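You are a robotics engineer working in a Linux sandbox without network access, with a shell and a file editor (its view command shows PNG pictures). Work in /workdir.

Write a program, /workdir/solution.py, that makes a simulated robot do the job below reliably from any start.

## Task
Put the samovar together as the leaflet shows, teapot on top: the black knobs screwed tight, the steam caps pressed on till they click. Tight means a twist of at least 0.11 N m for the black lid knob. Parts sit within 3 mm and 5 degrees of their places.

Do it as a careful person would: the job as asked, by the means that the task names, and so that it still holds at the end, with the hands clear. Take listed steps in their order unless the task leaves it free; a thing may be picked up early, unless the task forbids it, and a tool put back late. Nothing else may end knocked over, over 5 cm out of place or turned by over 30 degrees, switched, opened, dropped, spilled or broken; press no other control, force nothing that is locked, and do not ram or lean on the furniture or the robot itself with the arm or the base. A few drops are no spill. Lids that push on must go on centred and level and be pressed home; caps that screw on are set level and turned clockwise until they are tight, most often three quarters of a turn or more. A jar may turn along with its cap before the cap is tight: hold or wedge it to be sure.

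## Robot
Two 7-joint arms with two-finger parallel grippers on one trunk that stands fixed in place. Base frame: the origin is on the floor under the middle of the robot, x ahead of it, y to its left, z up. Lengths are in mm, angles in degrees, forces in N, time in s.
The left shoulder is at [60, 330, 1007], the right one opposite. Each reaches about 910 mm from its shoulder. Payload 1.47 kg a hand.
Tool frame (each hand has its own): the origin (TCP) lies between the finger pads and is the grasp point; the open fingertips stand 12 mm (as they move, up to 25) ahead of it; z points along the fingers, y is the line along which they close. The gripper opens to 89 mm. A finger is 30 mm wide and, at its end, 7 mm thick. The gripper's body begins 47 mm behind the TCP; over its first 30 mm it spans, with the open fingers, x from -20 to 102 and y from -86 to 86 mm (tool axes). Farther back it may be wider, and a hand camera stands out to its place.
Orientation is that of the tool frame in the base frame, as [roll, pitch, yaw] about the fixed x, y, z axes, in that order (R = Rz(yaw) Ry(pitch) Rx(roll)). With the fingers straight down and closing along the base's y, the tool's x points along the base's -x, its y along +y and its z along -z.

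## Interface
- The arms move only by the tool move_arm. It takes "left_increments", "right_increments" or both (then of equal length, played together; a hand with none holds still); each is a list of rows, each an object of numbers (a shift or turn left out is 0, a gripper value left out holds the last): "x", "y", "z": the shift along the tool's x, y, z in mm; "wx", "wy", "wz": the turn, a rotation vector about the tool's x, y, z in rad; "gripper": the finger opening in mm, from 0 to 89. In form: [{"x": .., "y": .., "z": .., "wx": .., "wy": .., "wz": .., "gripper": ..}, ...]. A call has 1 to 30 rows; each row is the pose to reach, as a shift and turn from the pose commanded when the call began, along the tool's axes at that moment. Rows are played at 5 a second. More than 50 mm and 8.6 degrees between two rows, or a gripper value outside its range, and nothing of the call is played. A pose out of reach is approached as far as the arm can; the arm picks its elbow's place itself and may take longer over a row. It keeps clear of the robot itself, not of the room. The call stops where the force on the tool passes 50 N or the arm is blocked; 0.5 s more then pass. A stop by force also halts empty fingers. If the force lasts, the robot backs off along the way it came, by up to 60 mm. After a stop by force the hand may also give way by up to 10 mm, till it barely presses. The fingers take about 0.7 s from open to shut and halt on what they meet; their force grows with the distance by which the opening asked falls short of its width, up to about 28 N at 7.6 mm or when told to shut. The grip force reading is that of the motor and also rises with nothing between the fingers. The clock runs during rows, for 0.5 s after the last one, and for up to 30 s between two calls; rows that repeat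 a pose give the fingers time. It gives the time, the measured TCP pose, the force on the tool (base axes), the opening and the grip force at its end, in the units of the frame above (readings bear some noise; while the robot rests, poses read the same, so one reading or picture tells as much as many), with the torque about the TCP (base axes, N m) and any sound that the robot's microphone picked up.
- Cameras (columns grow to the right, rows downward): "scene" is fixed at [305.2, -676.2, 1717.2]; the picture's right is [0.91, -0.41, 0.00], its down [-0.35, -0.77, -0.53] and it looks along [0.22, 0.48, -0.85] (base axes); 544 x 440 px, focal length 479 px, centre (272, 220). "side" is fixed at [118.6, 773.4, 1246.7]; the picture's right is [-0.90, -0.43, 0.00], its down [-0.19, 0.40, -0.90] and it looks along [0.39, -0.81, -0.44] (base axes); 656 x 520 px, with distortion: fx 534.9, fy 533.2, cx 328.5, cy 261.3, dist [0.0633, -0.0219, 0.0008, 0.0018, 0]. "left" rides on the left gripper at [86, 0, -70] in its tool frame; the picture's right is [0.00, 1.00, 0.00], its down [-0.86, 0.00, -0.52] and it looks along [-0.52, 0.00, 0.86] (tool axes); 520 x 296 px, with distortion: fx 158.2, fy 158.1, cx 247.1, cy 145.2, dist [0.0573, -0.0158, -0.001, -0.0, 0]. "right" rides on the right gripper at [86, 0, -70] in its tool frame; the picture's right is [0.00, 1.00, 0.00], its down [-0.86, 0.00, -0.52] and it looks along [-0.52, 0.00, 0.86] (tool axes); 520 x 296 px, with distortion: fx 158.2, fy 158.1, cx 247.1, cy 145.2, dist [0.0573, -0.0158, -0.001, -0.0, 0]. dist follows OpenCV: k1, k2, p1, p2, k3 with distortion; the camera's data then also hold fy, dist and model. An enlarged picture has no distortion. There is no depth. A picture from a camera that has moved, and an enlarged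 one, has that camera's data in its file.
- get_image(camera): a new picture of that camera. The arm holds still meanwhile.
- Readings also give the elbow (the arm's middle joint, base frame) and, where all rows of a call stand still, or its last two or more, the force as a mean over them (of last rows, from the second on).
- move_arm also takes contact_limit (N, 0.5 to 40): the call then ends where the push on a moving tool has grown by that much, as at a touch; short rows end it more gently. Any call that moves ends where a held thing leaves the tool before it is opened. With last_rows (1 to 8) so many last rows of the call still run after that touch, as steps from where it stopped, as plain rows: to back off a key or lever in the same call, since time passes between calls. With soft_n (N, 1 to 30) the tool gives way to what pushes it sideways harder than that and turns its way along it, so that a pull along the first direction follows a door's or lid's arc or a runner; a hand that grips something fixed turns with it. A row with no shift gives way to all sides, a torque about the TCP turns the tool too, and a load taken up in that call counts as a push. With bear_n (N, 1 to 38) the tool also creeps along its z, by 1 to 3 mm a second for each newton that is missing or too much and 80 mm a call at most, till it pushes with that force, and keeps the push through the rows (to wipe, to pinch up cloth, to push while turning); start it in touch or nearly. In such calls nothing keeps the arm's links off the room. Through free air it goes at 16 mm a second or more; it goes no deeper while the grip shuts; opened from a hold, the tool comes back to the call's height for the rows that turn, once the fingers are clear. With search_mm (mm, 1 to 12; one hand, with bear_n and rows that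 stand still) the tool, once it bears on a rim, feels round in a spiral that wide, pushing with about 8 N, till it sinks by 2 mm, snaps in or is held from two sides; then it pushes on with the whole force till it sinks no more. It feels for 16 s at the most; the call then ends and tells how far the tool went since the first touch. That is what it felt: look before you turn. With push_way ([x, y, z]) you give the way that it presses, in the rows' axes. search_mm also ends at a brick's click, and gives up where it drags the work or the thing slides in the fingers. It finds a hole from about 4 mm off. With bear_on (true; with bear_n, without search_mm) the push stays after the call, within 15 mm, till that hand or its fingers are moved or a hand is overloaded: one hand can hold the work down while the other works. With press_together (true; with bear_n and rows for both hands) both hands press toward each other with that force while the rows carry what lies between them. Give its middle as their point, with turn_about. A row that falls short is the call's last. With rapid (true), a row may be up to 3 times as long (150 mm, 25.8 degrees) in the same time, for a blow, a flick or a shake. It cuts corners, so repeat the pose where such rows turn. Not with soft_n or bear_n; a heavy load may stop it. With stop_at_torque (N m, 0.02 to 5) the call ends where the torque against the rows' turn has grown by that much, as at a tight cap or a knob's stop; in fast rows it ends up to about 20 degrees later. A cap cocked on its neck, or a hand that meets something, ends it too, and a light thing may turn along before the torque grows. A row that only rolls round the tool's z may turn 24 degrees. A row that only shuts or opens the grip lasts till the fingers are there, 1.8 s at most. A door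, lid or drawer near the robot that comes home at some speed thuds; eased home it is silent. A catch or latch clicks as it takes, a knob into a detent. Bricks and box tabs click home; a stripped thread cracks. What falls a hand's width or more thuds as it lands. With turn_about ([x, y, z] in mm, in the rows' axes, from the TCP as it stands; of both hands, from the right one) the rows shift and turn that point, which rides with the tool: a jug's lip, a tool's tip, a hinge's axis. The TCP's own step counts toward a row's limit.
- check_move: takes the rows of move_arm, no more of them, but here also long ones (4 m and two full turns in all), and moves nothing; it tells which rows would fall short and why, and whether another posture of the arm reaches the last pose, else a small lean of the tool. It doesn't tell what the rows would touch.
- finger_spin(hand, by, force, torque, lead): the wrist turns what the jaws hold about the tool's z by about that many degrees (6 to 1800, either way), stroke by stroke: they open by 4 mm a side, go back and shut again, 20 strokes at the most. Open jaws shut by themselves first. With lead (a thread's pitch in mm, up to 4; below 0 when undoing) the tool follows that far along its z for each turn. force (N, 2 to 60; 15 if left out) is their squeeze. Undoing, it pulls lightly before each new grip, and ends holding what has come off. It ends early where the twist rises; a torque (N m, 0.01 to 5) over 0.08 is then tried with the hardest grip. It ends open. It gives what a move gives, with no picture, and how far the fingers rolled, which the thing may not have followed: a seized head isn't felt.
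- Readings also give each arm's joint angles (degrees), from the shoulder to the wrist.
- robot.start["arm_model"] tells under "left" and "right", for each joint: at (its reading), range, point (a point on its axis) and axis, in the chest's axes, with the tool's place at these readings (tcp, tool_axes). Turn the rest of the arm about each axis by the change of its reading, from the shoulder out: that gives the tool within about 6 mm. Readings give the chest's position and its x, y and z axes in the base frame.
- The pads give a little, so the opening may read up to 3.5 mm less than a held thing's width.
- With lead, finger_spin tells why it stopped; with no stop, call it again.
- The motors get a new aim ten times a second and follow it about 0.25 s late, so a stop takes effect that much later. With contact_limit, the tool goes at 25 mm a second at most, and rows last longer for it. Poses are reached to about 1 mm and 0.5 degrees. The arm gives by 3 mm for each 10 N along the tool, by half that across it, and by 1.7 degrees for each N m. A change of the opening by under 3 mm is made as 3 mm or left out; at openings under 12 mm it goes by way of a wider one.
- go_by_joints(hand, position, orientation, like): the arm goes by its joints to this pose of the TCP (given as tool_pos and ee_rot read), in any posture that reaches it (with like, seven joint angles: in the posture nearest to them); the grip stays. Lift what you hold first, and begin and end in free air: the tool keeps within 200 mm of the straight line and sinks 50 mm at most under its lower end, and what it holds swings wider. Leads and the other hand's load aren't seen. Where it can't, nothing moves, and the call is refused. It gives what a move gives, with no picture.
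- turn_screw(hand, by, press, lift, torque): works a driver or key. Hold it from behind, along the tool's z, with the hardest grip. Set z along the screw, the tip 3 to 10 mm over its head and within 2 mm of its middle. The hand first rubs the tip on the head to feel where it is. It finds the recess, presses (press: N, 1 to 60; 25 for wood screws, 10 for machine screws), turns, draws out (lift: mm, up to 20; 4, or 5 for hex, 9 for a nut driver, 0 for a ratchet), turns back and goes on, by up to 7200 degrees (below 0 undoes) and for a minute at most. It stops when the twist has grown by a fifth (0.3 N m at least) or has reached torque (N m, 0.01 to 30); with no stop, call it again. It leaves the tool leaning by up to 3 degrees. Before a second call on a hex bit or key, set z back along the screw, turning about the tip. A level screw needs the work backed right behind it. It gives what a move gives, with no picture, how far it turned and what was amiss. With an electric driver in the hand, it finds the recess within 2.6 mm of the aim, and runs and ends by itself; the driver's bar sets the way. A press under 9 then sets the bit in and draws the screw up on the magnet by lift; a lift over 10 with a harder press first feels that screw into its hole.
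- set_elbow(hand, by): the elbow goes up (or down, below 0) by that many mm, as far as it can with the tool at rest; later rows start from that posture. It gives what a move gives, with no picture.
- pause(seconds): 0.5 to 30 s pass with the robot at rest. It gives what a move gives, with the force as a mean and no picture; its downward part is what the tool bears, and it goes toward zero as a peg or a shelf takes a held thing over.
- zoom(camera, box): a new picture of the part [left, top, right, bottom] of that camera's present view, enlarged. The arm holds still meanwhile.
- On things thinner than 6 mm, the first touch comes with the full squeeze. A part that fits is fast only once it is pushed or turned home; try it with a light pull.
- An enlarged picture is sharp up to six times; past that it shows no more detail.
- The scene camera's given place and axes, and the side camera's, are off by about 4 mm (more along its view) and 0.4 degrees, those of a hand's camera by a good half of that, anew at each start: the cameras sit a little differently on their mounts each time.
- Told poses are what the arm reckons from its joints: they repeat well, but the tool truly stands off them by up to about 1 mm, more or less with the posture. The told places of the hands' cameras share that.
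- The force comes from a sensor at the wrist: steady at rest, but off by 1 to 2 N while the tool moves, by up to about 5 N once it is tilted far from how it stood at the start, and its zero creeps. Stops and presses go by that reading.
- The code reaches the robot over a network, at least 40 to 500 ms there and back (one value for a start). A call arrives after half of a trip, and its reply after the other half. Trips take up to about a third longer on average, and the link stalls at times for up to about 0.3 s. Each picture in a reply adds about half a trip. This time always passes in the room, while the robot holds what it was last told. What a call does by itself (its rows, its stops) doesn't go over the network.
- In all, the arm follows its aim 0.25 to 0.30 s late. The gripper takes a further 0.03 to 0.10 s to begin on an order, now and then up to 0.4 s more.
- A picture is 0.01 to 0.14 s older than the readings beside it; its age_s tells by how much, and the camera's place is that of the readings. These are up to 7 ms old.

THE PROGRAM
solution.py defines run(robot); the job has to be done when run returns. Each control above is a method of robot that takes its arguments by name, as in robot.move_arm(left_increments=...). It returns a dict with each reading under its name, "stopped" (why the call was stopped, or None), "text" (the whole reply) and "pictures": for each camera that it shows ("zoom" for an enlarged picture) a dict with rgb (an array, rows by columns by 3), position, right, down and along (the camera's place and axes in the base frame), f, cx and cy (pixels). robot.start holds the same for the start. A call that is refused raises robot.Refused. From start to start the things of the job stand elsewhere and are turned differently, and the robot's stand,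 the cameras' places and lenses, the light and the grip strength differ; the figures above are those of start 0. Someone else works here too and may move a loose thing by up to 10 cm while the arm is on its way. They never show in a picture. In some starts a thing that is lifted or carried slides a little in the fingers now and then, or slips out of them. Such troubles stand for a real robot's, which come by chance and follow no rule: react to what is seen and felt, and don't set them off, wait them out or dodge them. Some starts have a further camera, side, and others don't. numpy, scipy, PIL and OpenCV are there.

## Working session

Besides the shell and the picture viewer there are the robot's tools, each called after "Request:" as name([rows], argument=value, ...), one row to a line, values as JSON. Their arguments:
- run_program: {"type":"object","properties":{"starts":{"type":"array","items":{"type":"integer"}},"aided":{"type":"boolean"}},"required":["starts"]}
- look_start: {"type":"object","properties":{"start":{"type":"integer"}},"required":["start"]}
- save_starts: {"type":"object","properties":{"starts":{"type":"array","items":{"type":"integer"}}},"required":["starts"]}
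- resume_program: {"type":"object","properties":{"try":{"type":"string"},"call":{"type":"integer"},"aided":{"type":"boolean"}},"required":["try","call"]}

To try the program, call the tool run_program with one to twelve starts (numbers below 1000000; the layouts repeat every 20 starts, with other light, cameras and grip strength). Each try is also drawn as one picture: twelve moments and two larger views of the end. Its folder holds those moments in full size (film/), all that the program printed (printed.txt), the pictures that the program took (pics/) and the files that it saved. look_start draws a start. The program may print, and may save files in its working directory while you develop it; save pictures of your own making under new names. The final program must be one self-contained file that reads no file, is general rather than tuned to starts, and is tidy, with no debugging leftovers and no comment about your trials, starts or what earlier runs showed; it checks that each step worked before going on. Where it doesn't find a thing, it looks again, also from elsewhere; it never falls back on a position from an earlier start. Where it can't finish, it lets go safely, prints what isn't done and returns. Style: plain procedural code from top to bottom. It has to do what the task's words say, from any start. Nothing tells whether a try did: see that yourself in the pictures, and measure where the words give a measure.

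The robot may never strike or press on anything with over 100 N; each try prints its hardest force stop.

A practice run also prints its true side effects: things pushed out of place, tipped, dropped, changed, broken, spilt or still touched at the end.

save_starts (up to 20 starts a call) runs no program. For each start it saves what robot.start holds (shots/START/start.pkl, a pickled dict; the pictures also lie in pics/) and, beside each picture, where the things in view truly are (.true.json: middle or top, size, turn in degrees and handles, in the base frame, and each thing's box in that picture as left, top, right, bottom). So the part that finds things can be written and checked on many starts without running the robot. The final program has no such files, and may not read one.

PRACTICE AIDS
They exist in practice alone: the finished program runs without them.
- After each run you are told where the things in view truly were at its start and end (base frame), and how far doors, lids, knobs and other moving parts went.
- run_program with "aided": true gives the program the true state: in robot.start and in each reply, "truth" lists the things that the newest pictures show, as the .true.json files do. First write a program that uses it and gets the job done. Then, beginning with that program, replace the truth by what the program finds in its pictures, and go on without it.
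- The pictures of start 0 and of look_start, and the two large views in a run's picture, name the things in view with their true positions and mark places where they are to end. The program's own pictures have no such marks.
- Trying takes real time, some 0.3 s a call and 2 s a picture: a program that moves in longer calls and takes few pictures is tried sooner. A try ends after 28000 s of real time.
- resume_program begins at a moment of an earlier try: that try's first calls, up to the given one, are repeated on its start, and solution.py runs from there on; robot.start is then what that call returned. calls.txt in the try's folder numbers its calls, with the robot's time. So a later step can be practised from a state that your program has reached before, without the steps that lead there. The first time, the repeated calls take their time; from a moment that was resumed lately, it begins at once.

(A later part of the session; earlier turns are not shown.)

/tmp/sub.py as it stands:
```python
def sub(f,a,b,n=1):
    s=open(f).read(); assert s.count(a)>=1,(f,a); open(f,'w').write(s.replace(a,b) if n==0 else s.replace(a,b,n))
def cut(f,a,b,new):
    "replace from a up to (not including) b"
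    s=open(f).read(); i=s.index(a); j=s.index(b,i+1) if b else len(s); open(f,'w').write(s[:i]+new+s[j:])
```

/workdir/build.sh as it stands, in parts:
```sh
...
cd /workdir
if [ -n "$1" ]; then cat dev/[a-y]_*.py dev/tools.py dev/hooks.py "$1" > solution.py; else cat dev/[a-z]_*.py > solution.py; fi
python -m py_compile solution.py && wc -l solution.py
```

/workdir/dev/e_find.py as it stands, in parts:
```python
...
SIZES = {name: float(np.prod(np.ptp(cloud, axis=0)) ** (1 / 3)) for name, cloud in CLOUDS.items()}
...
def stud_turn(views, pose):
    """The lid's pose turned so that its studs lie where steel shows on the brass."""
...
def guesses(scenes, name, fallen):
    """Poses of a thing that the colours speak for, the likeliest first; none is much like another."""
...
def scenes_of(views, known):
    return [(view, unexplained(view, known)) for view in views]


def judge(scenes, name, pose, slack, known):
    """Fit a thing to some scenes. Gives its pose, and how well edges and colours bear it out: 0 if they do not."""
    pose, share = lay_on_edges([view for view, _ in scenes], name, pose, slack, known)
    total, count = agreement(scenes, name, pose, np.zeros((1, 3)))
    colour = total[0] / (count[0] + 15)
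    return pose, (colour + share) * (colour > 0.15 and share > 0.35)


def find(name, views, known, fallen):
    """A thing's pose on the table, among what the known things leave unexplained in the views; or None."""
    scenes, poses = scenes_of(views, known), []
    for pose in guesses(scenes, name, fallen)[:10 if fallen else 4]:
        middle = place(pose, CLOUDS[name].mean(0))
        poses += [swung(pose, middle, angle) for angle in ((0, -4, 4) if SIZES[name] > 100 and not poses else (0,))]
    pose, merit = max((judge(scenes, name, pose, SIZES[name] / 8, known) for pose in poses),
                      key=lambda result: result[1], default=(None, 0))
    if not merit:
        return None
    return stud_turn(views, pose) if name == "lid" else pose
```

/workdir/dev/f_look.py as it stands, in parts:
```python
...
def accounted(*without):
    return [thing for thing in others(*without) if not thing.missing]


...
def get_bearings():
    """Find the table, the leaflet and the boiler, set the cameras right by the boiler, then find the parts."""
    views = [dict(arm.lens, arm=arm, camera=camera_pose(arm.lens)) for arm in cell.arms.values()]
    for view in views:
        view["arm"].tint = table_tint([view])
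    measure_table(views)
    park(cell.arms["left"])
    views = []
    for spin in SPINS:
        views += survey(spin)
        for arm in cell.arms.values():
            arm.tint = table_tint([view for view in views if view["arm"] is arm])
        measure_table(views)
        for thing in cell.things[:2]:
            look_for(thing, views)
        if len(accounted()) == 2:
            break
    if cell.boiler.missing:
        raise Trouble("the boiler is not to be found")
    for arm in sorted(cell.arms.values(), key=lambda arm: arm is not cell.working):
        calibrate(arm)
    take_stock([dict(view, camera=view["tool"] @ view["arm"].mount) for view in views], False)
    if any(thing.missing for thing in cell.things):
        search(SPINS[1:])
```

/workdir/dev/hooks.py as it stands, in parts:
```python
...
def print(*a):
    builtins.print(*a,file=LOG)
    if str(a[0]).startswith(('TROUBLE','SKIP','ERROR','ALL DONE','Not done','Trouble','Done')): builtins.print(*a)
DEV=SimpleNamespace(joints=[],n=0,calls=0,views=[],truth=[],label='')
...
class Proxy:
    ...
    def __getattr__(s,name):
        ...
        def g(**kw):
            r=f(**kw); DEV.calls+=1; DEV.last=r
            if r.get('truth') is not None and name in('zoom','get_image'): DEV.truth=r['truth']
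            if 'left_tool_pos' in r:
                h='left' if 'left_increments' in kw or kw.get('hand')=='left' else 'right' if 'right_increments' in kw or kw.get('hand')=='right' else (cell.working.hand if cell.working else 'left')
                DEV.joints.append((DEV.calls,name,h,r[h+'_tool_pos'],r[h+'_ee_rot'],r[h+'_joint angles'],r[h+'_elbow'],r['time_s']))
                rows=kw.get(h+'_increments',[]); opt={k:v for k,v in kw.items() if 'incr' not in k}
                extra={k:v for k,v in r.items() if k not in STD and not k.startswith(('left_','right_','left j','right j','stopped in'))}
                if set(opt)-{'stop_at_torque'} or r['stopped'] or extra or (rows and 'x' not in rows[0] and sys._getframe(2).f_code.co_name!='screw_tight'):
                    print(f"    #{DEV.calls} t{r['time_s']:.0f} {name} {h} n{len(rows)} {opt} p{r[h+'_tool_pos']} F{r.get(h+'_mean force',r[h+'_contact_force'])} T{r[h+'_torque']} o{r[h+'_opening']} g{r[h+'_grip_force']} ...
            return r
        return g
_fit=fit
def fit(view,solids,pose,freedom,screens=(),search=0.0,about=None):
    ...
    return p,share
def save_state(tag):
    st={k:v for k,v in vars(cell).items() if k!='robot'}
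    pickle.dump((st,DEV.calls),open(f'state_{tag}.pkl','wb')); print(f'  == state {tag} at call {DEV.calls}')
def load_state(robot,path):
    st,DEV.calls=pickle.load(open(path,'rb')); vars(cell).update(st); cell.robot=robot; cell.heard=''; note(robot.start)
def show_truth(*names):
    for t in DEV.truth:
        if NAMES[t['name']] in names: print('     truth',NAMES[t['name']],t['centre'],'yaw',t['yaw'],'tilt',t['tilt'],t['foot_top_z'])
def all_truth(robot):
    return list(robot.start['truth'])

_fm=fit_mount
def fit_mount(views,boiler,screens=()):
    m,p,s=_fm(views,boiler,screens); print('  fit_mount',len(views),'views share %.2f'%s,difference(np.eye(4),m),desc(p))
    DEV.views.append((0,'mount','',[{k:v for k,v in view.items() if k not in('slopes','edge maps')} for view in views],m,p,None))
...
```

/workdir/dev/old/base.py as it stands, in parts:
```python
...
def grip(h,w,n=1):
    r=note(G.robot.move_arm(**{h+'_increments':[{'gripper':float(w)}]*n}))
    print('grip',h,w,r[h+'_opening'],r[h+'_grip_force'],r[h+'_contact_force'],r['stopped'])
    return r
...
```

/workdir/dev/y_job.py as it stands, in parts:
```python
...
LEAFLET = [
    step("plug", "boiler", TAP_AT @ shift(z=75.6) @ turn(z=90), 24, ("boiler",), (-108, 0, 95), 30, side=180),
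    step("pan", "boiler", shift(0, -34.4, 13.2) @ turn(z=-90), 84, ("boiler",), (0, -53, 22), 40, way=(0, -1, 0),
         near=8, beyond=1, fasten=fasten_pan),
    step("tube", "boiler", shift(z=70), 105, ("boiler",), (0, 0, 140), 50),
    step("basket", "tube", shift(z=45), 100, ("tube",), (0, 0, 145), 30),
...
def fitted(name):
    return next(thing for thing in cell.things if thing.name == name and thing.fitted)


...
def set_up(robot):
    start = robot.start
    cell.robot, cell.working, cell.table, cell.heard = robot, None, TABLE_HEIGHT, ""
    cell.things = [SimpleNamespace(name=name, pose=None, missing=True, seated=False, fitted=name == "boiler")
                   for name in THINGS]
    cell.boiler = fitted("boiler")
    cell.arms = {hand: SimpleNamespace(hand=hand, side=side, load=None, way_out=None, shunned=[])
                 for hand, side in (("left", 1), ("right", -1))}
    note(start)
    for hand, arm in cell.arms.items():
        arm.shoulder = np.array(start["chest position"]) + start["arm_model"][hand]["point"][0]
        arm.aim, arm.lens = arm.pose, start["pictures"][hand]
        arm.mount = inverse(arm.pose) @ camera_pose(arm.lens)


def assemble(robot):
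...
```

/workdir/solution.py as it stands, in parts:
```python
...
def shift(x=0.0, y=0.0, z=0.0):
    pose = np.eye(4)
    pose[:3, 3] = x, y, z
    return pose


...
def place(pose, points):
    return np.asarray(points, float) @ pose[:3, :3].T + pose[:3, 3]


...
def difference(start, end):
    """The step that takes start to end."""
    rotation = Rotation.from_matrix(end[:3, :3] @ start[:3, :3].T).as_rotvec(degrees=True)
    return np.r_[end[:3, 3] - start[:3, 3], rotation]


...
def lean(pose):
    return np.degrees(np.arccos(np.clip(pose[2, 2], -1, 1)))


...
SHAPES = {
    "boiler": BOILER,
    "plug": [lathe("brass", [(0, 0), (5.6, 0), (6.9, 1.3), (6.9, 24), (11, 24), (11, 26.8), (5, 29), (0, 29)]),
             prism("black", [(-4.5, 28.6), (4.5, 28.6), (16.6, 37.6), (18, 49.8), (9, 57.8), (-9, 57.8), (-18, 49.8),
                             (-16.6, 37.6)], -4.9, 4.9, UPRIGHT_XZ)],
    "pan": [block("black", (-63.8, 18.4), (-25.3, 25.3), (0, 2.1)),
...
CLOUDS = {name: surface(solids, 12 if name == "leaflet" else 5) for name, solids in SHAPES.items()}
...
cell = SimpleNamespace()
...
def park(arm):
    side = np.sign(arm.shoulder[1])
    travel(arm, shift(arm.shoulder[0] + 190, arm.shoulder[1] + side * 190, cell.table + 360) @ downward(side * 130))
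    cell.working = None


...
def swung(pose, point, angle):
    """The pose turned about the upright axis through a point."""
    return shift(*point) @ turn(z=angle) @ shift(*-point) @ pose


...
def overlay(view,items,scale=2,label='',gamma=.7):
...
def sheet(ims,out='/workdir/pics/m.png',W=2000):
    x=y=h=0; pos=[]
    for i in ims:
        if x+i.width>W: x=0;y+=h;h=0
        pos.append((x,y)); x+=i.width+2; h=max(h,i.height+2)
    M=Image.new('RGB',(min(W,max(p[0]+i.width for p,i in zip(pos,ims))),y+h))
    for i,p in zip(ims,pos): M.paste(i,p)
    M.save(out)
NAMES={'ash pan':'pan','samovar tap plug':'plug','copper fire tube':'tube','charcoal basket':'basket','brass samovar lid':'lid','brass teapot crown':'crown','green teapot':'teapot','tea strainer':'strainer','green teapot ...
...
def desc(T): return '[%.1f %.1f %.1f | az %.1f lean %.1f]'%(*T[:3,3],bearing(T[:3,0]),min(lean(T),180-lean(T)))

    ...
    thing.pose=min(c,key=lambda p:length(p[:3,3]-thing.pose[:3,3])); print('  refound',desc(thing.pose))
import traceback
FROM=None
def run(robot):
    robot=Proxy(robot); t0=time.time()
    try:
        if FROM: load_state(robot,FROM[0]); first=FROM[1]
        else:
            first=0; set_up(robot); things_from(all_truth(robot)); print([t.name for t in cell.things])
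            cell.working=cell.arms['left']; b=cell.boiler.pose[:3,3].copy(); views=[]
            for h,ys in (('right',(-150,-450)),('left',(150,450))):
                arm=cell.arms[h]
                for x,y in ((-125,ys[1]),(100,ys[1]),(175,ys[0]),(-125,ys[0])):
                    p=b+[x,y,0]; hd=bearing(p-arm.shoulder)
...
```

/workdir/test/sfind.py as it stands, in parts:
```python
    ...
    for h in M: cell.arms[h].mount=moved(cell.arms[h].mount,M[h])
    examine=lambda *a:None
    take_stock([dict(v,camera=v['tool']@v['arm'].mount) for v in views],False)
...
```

```bash
cd /workdir; export OMP_NUM_THREADS=1
python - <<'E'
exec(open('/tmp/sub.py').read())
sub('dev/f_look.py','park(cell.arms["left"])','park(cell.arms["right"])')
cut('dev/e_find.py','def find(',None,'''def find(name, views, known, fallen):
    """A thing's pose on the table, among what the known things leave unexplained in the views; or None."""
    def best_of(poses):
        return max((judge(scenes, name, pose, SIZES[name] / 8, known) for pose in poses), key=lambda each: each[1])

    scenes = scenes_of(views, known)
    poses = guesses(scenes, name, fallen)
    if not poses:
        return None
    pose, merit = best_of(poses[:12 if fallen else 4])
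    if SIZES[name] > 100:
        pose, merit = best_of([pose @ shift(y=offset) for offset in (0, -8, 8, -16, 16)]
                              + [swung(pose, place(pose, CLOUDS[name].mean(0)), angle) for angle in (-4, 4)])
    if not merit:
        return None
    return stud_turn(views, pose) if name == "lid" else pose
''')
sub('dev/f_look.py','''    take_stock([dict(view, camera=view["tool"] @ view["arm"].mount) for view in views], False)
''','''    cell.leaflet.missing = True
    take_stock([dict(view, camera=view["tool"] @ view["arm"].mount) for view in views], False)
''')
sub('dev/f_look.py','for thing in cell.things[:2]:','for thing in cell.leaflet, cell.boiler:')
sub('dev/y_job.py','cell.boiler = fitted("boiler")','cell.leaflet, cell.boiler = cell.things[:2]')
sub('test/sfind.py','    examine=','    cell.leaflet.missing=True; examine=')
f='dev/hooks.py'
cut(f,'_fit=fit','def save_state','''_fit=fit; _bf=best_fit
def strip(view): return {k:v for k,v in view.items() if k not in('slopes','edge maps','kinds','arm')}|{'hand name':view['arm'].hand,'tint':view['arm'].tint}
def log_fit(who,view,solids,pose,p,share,screens):
    DEV.n+=1; d=difference(pose,p)
    print(f"  fit{DEV.n} #{DEV.calls} {who} {DEV.label} share {share:.2f} d{d} -> {desc(p)}")
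    overlay(view,[(solids,p,screens)],1,f"{DEV.n} {who} {DEV.label} {share:.2f}").save(f'fit{DEV.n:03d}.jpg',quality=88)
    DEV.views.append((DEV.n,who,DEV.label,strip(view),pose,p,cell.working.pose if cell.working else None))
def fit(view,solids,pose,freedom,screens=(),search=0.0,about=None):
    p,share=_fit(view,solids,pose,freedom,screens,search,about)
    who=sys._getframe(1).f_code.co_name
    if who not in('fit_mount','<listcomp>','<genexpr>'): log_fit(who,view,solids,pose,p,share,screens)
    return p,share
def best_fit(view,solids,poses,*a):
    p,share=_bf(view,solids,poses,*a); log_fit(sys._getframe(1).f_code.co_name,view,solids,poses[0],p,share,a[1]); return p,share
_lf=look_for
def look_for(thing,views,fallen=False):
    t=time.time(); _lf(thing,views,fallen); print('  look_for',thing.name,len(views),fallen,'NONE' if thing.missing else desc(thing.pose)+' L%.0f'%lean(thing.pose),'%.0fs'%(time.time()-t))
    if len(views)<3 and views:
        DEV.n+=1; sheet([overlay(v,[] if thing.missing else [(SHAPES[thing.name],thing.pose)],1,f'{DEV.n} examine') for v in views],f'fit{DEV.n:03d}.jpg')
        DEV.views.append((DEV.n,'examine',thing.name,[strip(v) for v in views],thing.pose,[(t.name,t.pose) for t in accounted(thing)],cell.top))
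_ts=take_stock
def take_stock(views,fallen):
    before=[(t.name,t.pose,t.missing,t.fitted,t.seated) for t in cell.things]
    _ts(views,fallen); DEV.n+=1; print(f'  stock{DEV.n} #{DEV.calls} missing',[t.name for t in cell.things if t.missing])
    sheet([overlay(v,[(SHAPES[t.name],t.pose) for t in accounted()],1) for v in views[-8:]],f'fit{DEV.n:03d}.jpg',1570)
    DEV.views.append((DEV.n,'stock',fallen,[strip(v) for v in views],before,cell.top,None))
_take=take
def take(move):
    DEV.label=move.thing.name; print('STEP',move.thing.name,'final' if move.goal.host else 'relay','seated'*move.thing.seated,move.arm.hand,desc(move.start@move.grip.pose),desc(move.end@move.grip.pose),move.arm.joints.round(),'real %.0f'%(time.time()-DEV.t0))
    _take(move)
_ds=do_step
def do_step(task):
    i=[t is task for t in LEAFLET].index(True); save_state(i); r=_ds(task); show_truth(task.name); return r
_rec=recover
def recover(move):
    print('  recover #%d'%DEV.calls); _rec(move)
_st=screw_tight
def screw_tight(arm):
    n=DEV.calls; _st(arm); print('  tight after',DEV.calls-n,'calls',arm.torque,arm.force)
''')
cut(f,'def show_truth',None,'''def show_truth(*names):
    for t in DEV.truth:
        if NAMES.get(t['name']) in names: print('     truth',NAMES[t['name']],t['centre'],'yaw',t['yaw'],'tilt',t['tilt'],t['foot_top_z'])
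_fm=fit_mount
def fit_mount(views,boiler):
    m,p,s=_fm(views,boiler); print('  fit_mount',len(views),'views share %.2f'%s,difference(np.eye(4),m),desc(p))
    DEV.views.append((0,'mount','',[strip(view) for view in views],m,p,None))
    return m,p,s
''')
sub(f,"not k.startswith(('left_',","not k.startswith(('head pan','left_',")
sub(f,"(rows and 'x' not in rows[0] and sys._getframe(2).f_code.co_name!='screw_tight')","name!='move_arm' and name!='zoom'")
sub(f,"if str(a[0]).startswith(('TROUBLE','SKIP','ERROR','ALL DONE','Not done','Trouble','Done')): builtins.print(*a)","if str(a[0]).startswith(('ERROR','Not done','Trouble','Done')): builtins.print(str(a[0])[:110],*a[1:])")
sub(f,"if set(opt)-{'stop_at_torque'} or r['stopped']","if name!='zoom' and set(opt)-{'stop_at_torque'} or r['stopped']")
open('test/m7.py','w').write('''import traceback
FROM=None
def run(robot):
    robot=Proxy(robot); DEV.t0=time.time()
    try:
        if FROM:
            global get_bearings,set_up,LEAFLET
            load_state(robot,FROM[0]); get_bearings=lambda:None; set_up=lambda r:None; del LEAFLET[:FROM[1]]
        assemble(robot); print('real %.0f'%(time.time()-DEV.t0))
    except Exception as e: open('error.txt','w').write(traceback.format_exc()); print('ERROR',repr(e)[:200])
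    pickle.dump(DEV.views,open('views.pkl','wb')); pickle.dump(DEV.joints,open('joints.pkl','wb'))
''')
E
./build.sh test/m7.py; python -m pyflakes solution.py 2>&1 | grep -v redefinition | head
(python test/sfind.py 018_start24 018_start30 > /tmp/a.txt 2>&1 & python test/sfind.py 018_start31 018_start33 > /tmp/b.txt 2>&1; wait); cat /tmp/a.txt /tmp/b.txt | cut -c1-200
```

```text
2062 solution.py
python3.13: No module named pyflakes
start24 lea7/-0 boi1/-1 lid0/0 tea1/-0 tub1 cro0 pan1/0 bas0 str1 tea0 plu1/1 kno1 kno0 cap0 cap1 30s
start30 lea0/-0 boi3/-3 lid0/0 tea1/0 tub1 cro0 pan1/0 bas0 str0 tea0 plu0/-1 kno0 kno0 cap1 cap0 28s
start31 lea2/0 boi3/2 lid1/-2 tea1/1 tub1 cro1 pan0/1 bas0 str0 tea0 plu1/-0 kno0 kno0 cap1 cap1 26s
start33 lea5/0 boi2/1 lid1/0 tea1/-1 tub1 cro0 pan1/-0 bas1 str1 tea1 plu1/-4 kno1 kno1 cap2 cap0 27s
```

Request:
run_program(starts=[41,49,53])

```text
start 41: the program ran to its end; ended at 1009 s after 453 calls; force stops 0; side effects: none; picture: runs/019_start41/film.png
truly, at the start (base frame, mm): ash pan middle [585.0, -435.0, 749.0], turned 107.0 degrees; samovar tap plug middle [666.0, -87.0, 769.0], turned 86.0 degrees; copper fire tube middle [708.0, 126.0, 812.0], turned -171.0 degrees; charcoal basket middle [453.0, 340.0, 796.0], turned 76.0 degrees; brass samovar lid middle [467.0, 156.0, 755.0], turned 74.0 degrees; brass teapot crown middle [648.0, 386.0, 765.0], turned -127.0 degrees; green teapot middle [466.0, -313.0, 771.0], turned -102.0 degrees; tea strainer middle [361.0, -502.0, 762.0], turned 40.0 degrees; green teapot lid middle [327.0, -327.0, 755.0], turned -152.0 degrees; black lid knob middle [397.0, -201.0, 753.0], turned 180.0 degrees; black lid knob middle [368.0, 24.0, 753.0],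 turned -179.0 degrees; copper steam cap middle [343.0, 209.0, 748.0], turned -80.0 degrees; copper steam cap middle [380.0, 291.0, 748.0], turned 68.0 degrees; brass samovar boiler middle [508.0, -60.0, 827.0], turned -90.0 degrees
truly, at the end (base frame, mm): ash pan middle [545.0, -94.0, 762.0], turned -90.0 degrees; samovar tap plug middle [437.0, -60.0, 845.0], turned -90.0 degrees; copper fire tube middle [545.0, -60.0, 882.0], turned 119.0 degrees; charcoal basket middle [545.0, -60.0, 911.0], turned 39.0 degrees; brass samovar lid middle [545.0, -60.0, 923.0], turned 92.0 degrees; brass teapot crown middle [546.0, -60.0, 963.0], turned -174.0 degrees; green teapot middle [547.0, -60.0, 1005.0], turned -90.0 degrees; tea strainer middle [547.0, -60.0, 1025.0], turned -39.0 degrees; green teapot lid middle [547.0, -60.0, 1055.0], turned 114.0 degrees; black lid knob middle [543.0, -12.0, 933.0], turned -87.0 degrees; black lid knob middle [547.0, -108.0, 933.0], turned 73.0 degrees; copper steam cap middle [593.0, -58.0, 927.0], turned 72.0 degrees; copper steam cap middle [497.0, -62.0, 927.0], turned -105.0 degrees
Done: the samovar is put together.

start 49: the program ran to its end; ended at 1364 s after 713 calls; force stops 0; side effects: none; picture: runs/019_start49/film.png
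truly, at the start (base frame, mm): ash pan middle [376.0, -136.0, 749.0], turned 105.0 degrees; samovar tap plug middle [642.0, -379.0, 769.0], turned 168.0 degrees; copper fire tube middle [694.0, 168.0, 812.0], turned -66.0 degrees; charcoal basket middle [793.0, -11.0, 796.0], turned -149.0 degrees; brass samovar lid middle [454.0, 118.0, 755.0], turned -93.0 degrees; brass teapot crown middle [530.0, 358.0, 765.0], turned 175.0 degrees; green teapot middle [518.0, -351.0, 771.0], turned -134.0 degrees; tea strainer middle [607.0, -591.0, 762.0], turned 13.0 degrees; green teapot lid middle [383.0, -360.0, 755.0], turned -71.0 degrees; black lid knob middle [419.0, 271.0, 753.0], turned 169.0 degrees; black lid knob middle [756.0, -90.0, 753.0], turned -148.0 degrees; copper steam cap middle [552.0, 184.0, 748.0], turned 120.0 degrees; copper steam cap middle [652.0, 268.0, 748.0], turned -153.0 degrees; brass samovar boiler middle [558.0, -110.0, 827.0], turned -90.0 degrees
truly, at the end (base frame, mm): ash pan middle [595.0, -145.0, 762.0], turned -90.0 degrees; samovar tap plug middle [487.0, -110.0, 845.0], turned 90.0 degrees; copper fire tube middle [595.0, -109.0, 882.0], turned -115.0 degrees; charcoal basket middle [595.0, -109.0, 911.0], turned 139.0 degrees; brass samovar lid middle [596.0, -109.0, 923.0], turned 178.0 degrees; brass teapot crown middle [530.0, 358.0, 765.0], turned 175.0 degrees; green teapot middle [459.0, -450.0, 771.0], turned -134.0 degrees; tea strainer middle [607.0, -591.0, 762.0], turned 13.0 degrees; green teapot lid middle [383.0, -360.0, 755.0], turned -71.0 degrees; black lid knob middle [394.0, 192.0, 753.0], turned 176.0 degrees; black lid knob middle [809.0, -59.0, 752.0], turned -64.0 degrees; copper steam cap middle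 [552.0, 184.0, 748.0], turned 120.0 degrees; copper steam cap middle [652.0, 268.0, 748.0], turned -153.0 degrees
Trouble with the lid knob: stopped in row 7 (right hand): the held thing left the tool
Trouble with the lid knob: it is not where it was
Trouble with the lid knob: it does not slide home
Trouble with the lid knob: it does not slide home
Trouble with the lid knob: it does not slide home
Trouble with the lid knob: it does not slide home
Trouble with the lid knob: it does not slide home
Not done: lid knob, lid knob, steam cap, steam cap, teapot crown, teapot, tea strainer, teapot lid

start 53: the program ran to its end; ended at 916 s after 318 calls; force stops 0; side effects: none; picture: runs/019_start53/film.png
truly, at the start (base frame, mm): ash pan middle [583.0, -144.0, 749.0], turned 86.0 degrees; samovar tap plug middle [394.0, 167.0, 769.0], turned 162.0 degrees; copper fire tube middle [788.0, 39.0, 812.0], turned 157.0 degrees; charcoal basket middle [730.0, 116.0, 796.0], turned -15.0 degrees; brass samovar lid middle [457.0, 334.0, 755.0], turned -79.0 degrees; brass teapot crown middle [788.0, 332.0, 765.0], turned -112.0 degrees; green teapot middle [449.0, -249.0, 771.0], turned 167.0 degrees; tea strainer middle [559.0, -368.0, 762.0], turned 34.0 degrees; green teapot lid middle [375.0, 1.0, 755.0], turned 162.0 degrees; black lid knob middle [442.0, -160.0, 753.0], turned -9.0 degrees; black lid knob middle [364.0, -119.0, 753.0], turned 132.0 degrees; copper steam cap middle [453.0, 199.0, 748.0], turned -113.0 degrees; copper steam cap middle [710.0, 167.0, 748.0], turned 80.0 degrees; brass samovar boiler middle [558.0, 40.0, 827.0], turned -90.0 degrees
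truly, at the end (base frame, mm): ash pan middle [436.0, -390.0, 749.0], turned -90.0 degrees; samovar tap plug middle [487.0, 40.0, 845.0], turned -90.0 degrees; copper fire tube middle [788.0, 39.0, 812.0], turned 157.0 degrees; charcoal basket middle [730.0, 116.0, 796.0], turned -15.0 degrees; brass samovar lid middle [457.0, 334.0, 755.0], turned -79.0 degrees; brass teapot crown middle [788.0, 332.0, 765.0], turned -112.0 degrees; green teapot middle [449.0, -249.0, 771.0], turned 167.0 degrees; tea strainer middle [559.0, -368.0, 762.0], turned 34.0 degrees; green teapot lid middle [375.0, 1.0, 755.0], turned 162.0 degrees; black lid knob middle [442.0, -160.0, 753.0], turned -9.0 degrees; black lid knob middle [364.0, -119.0, 753.0], turned 132.0 degrees; copper steam cap middle [453.0, 199.0, 748.0], turned -113.0 degrees; copper steam cap middle [710.0, 167.0, 748.0], turned 80.0 degrees; foil-wrapped kebab middle [385.0, -850.0, 755.0], turned -6.0 degrees
Trouble with the ash pan: there is no free way for the right hand
Trouble with the ash pan: there is no free way for the right hand
Trouble with the ash pan: there is no free way for the right hand
Trouble with the ash pan: there is no free way for the right hand
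Trouble with the ash pan: there is no free way for the right hand
Trouble with the ash pan: there is no free way for the right hand
Trouble with the ash pan: there is no free way for the right hand
Not done: ash pan, fire tube, charcoal basket, samovar lid, lid knob, lid knob, steam cap, steam cap, teapot c
```

```bash
cd /workdir; ls; wc -l dev/*.py test/*.py; cat build.sh show.sh
```

```text
__pycache__
build.sh
dev
pics
runs
shots
show.sh
solution.py
start0
test
   230 dev/a_geo.py
    74 dev/b_parts.py
   176 dev/c_fit.py
   286 dev/d_arm.py
   244 dev/e_find.py
   183 dev/f_look.py
   263 dev/g_plan.py
   164 dev/h_work.py
    77 dev/hooks.py
   110 dev/i_fasten.py
     3 dev/load.py
    16 dev/mont.py
    27 dev/rect.py
    66 dev/tools.py
   178 dev/y_job.py
    12 test/cal.py
    11 test/cands.py
    32 test/cstat.py
    12 test/data.py
    34 test/find.py
    14 test/leaf.py
    31 test/m1.py
    31 test/m2.py
    36 test/m3.py
    34 test/m4.py
    49 test/m5.py
    22 test/m6.py
    11 test/m7.py
    11 test/pan.py
    19 test/plan.py
    70 test/refine.py
     9 test/sdata.py
     9 test/see.py
     9 test/see2.py
    23 test/sfind.py
     8 test/shares.py
    18 test/table.py
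    16 test/templates.py
  2618 total
#!/bin/bash
# build.sh [dev main]: with a dev main, the hooks are added
cd /workdir
if [ -n "$1" ]; then cat dev/[a-y]_*.py dev/tools.py dev/hooks.py "$1" > solution.py; else cat dev/[a-z]_*.py > solution.py; fi
python -m py_compile solution.py && wc -l solution.py
#!/bin/bash
# show.sh run [from-pattern [to-pattern]]
f=$(ls -d /workdir/runs/$1*)/log.txt
sed -n "/${2:-.}/,/${3:-NEVERMATCH}/p" $f | grep -v "move_arm.* {} p" | cut -c1-${W:-200}
```

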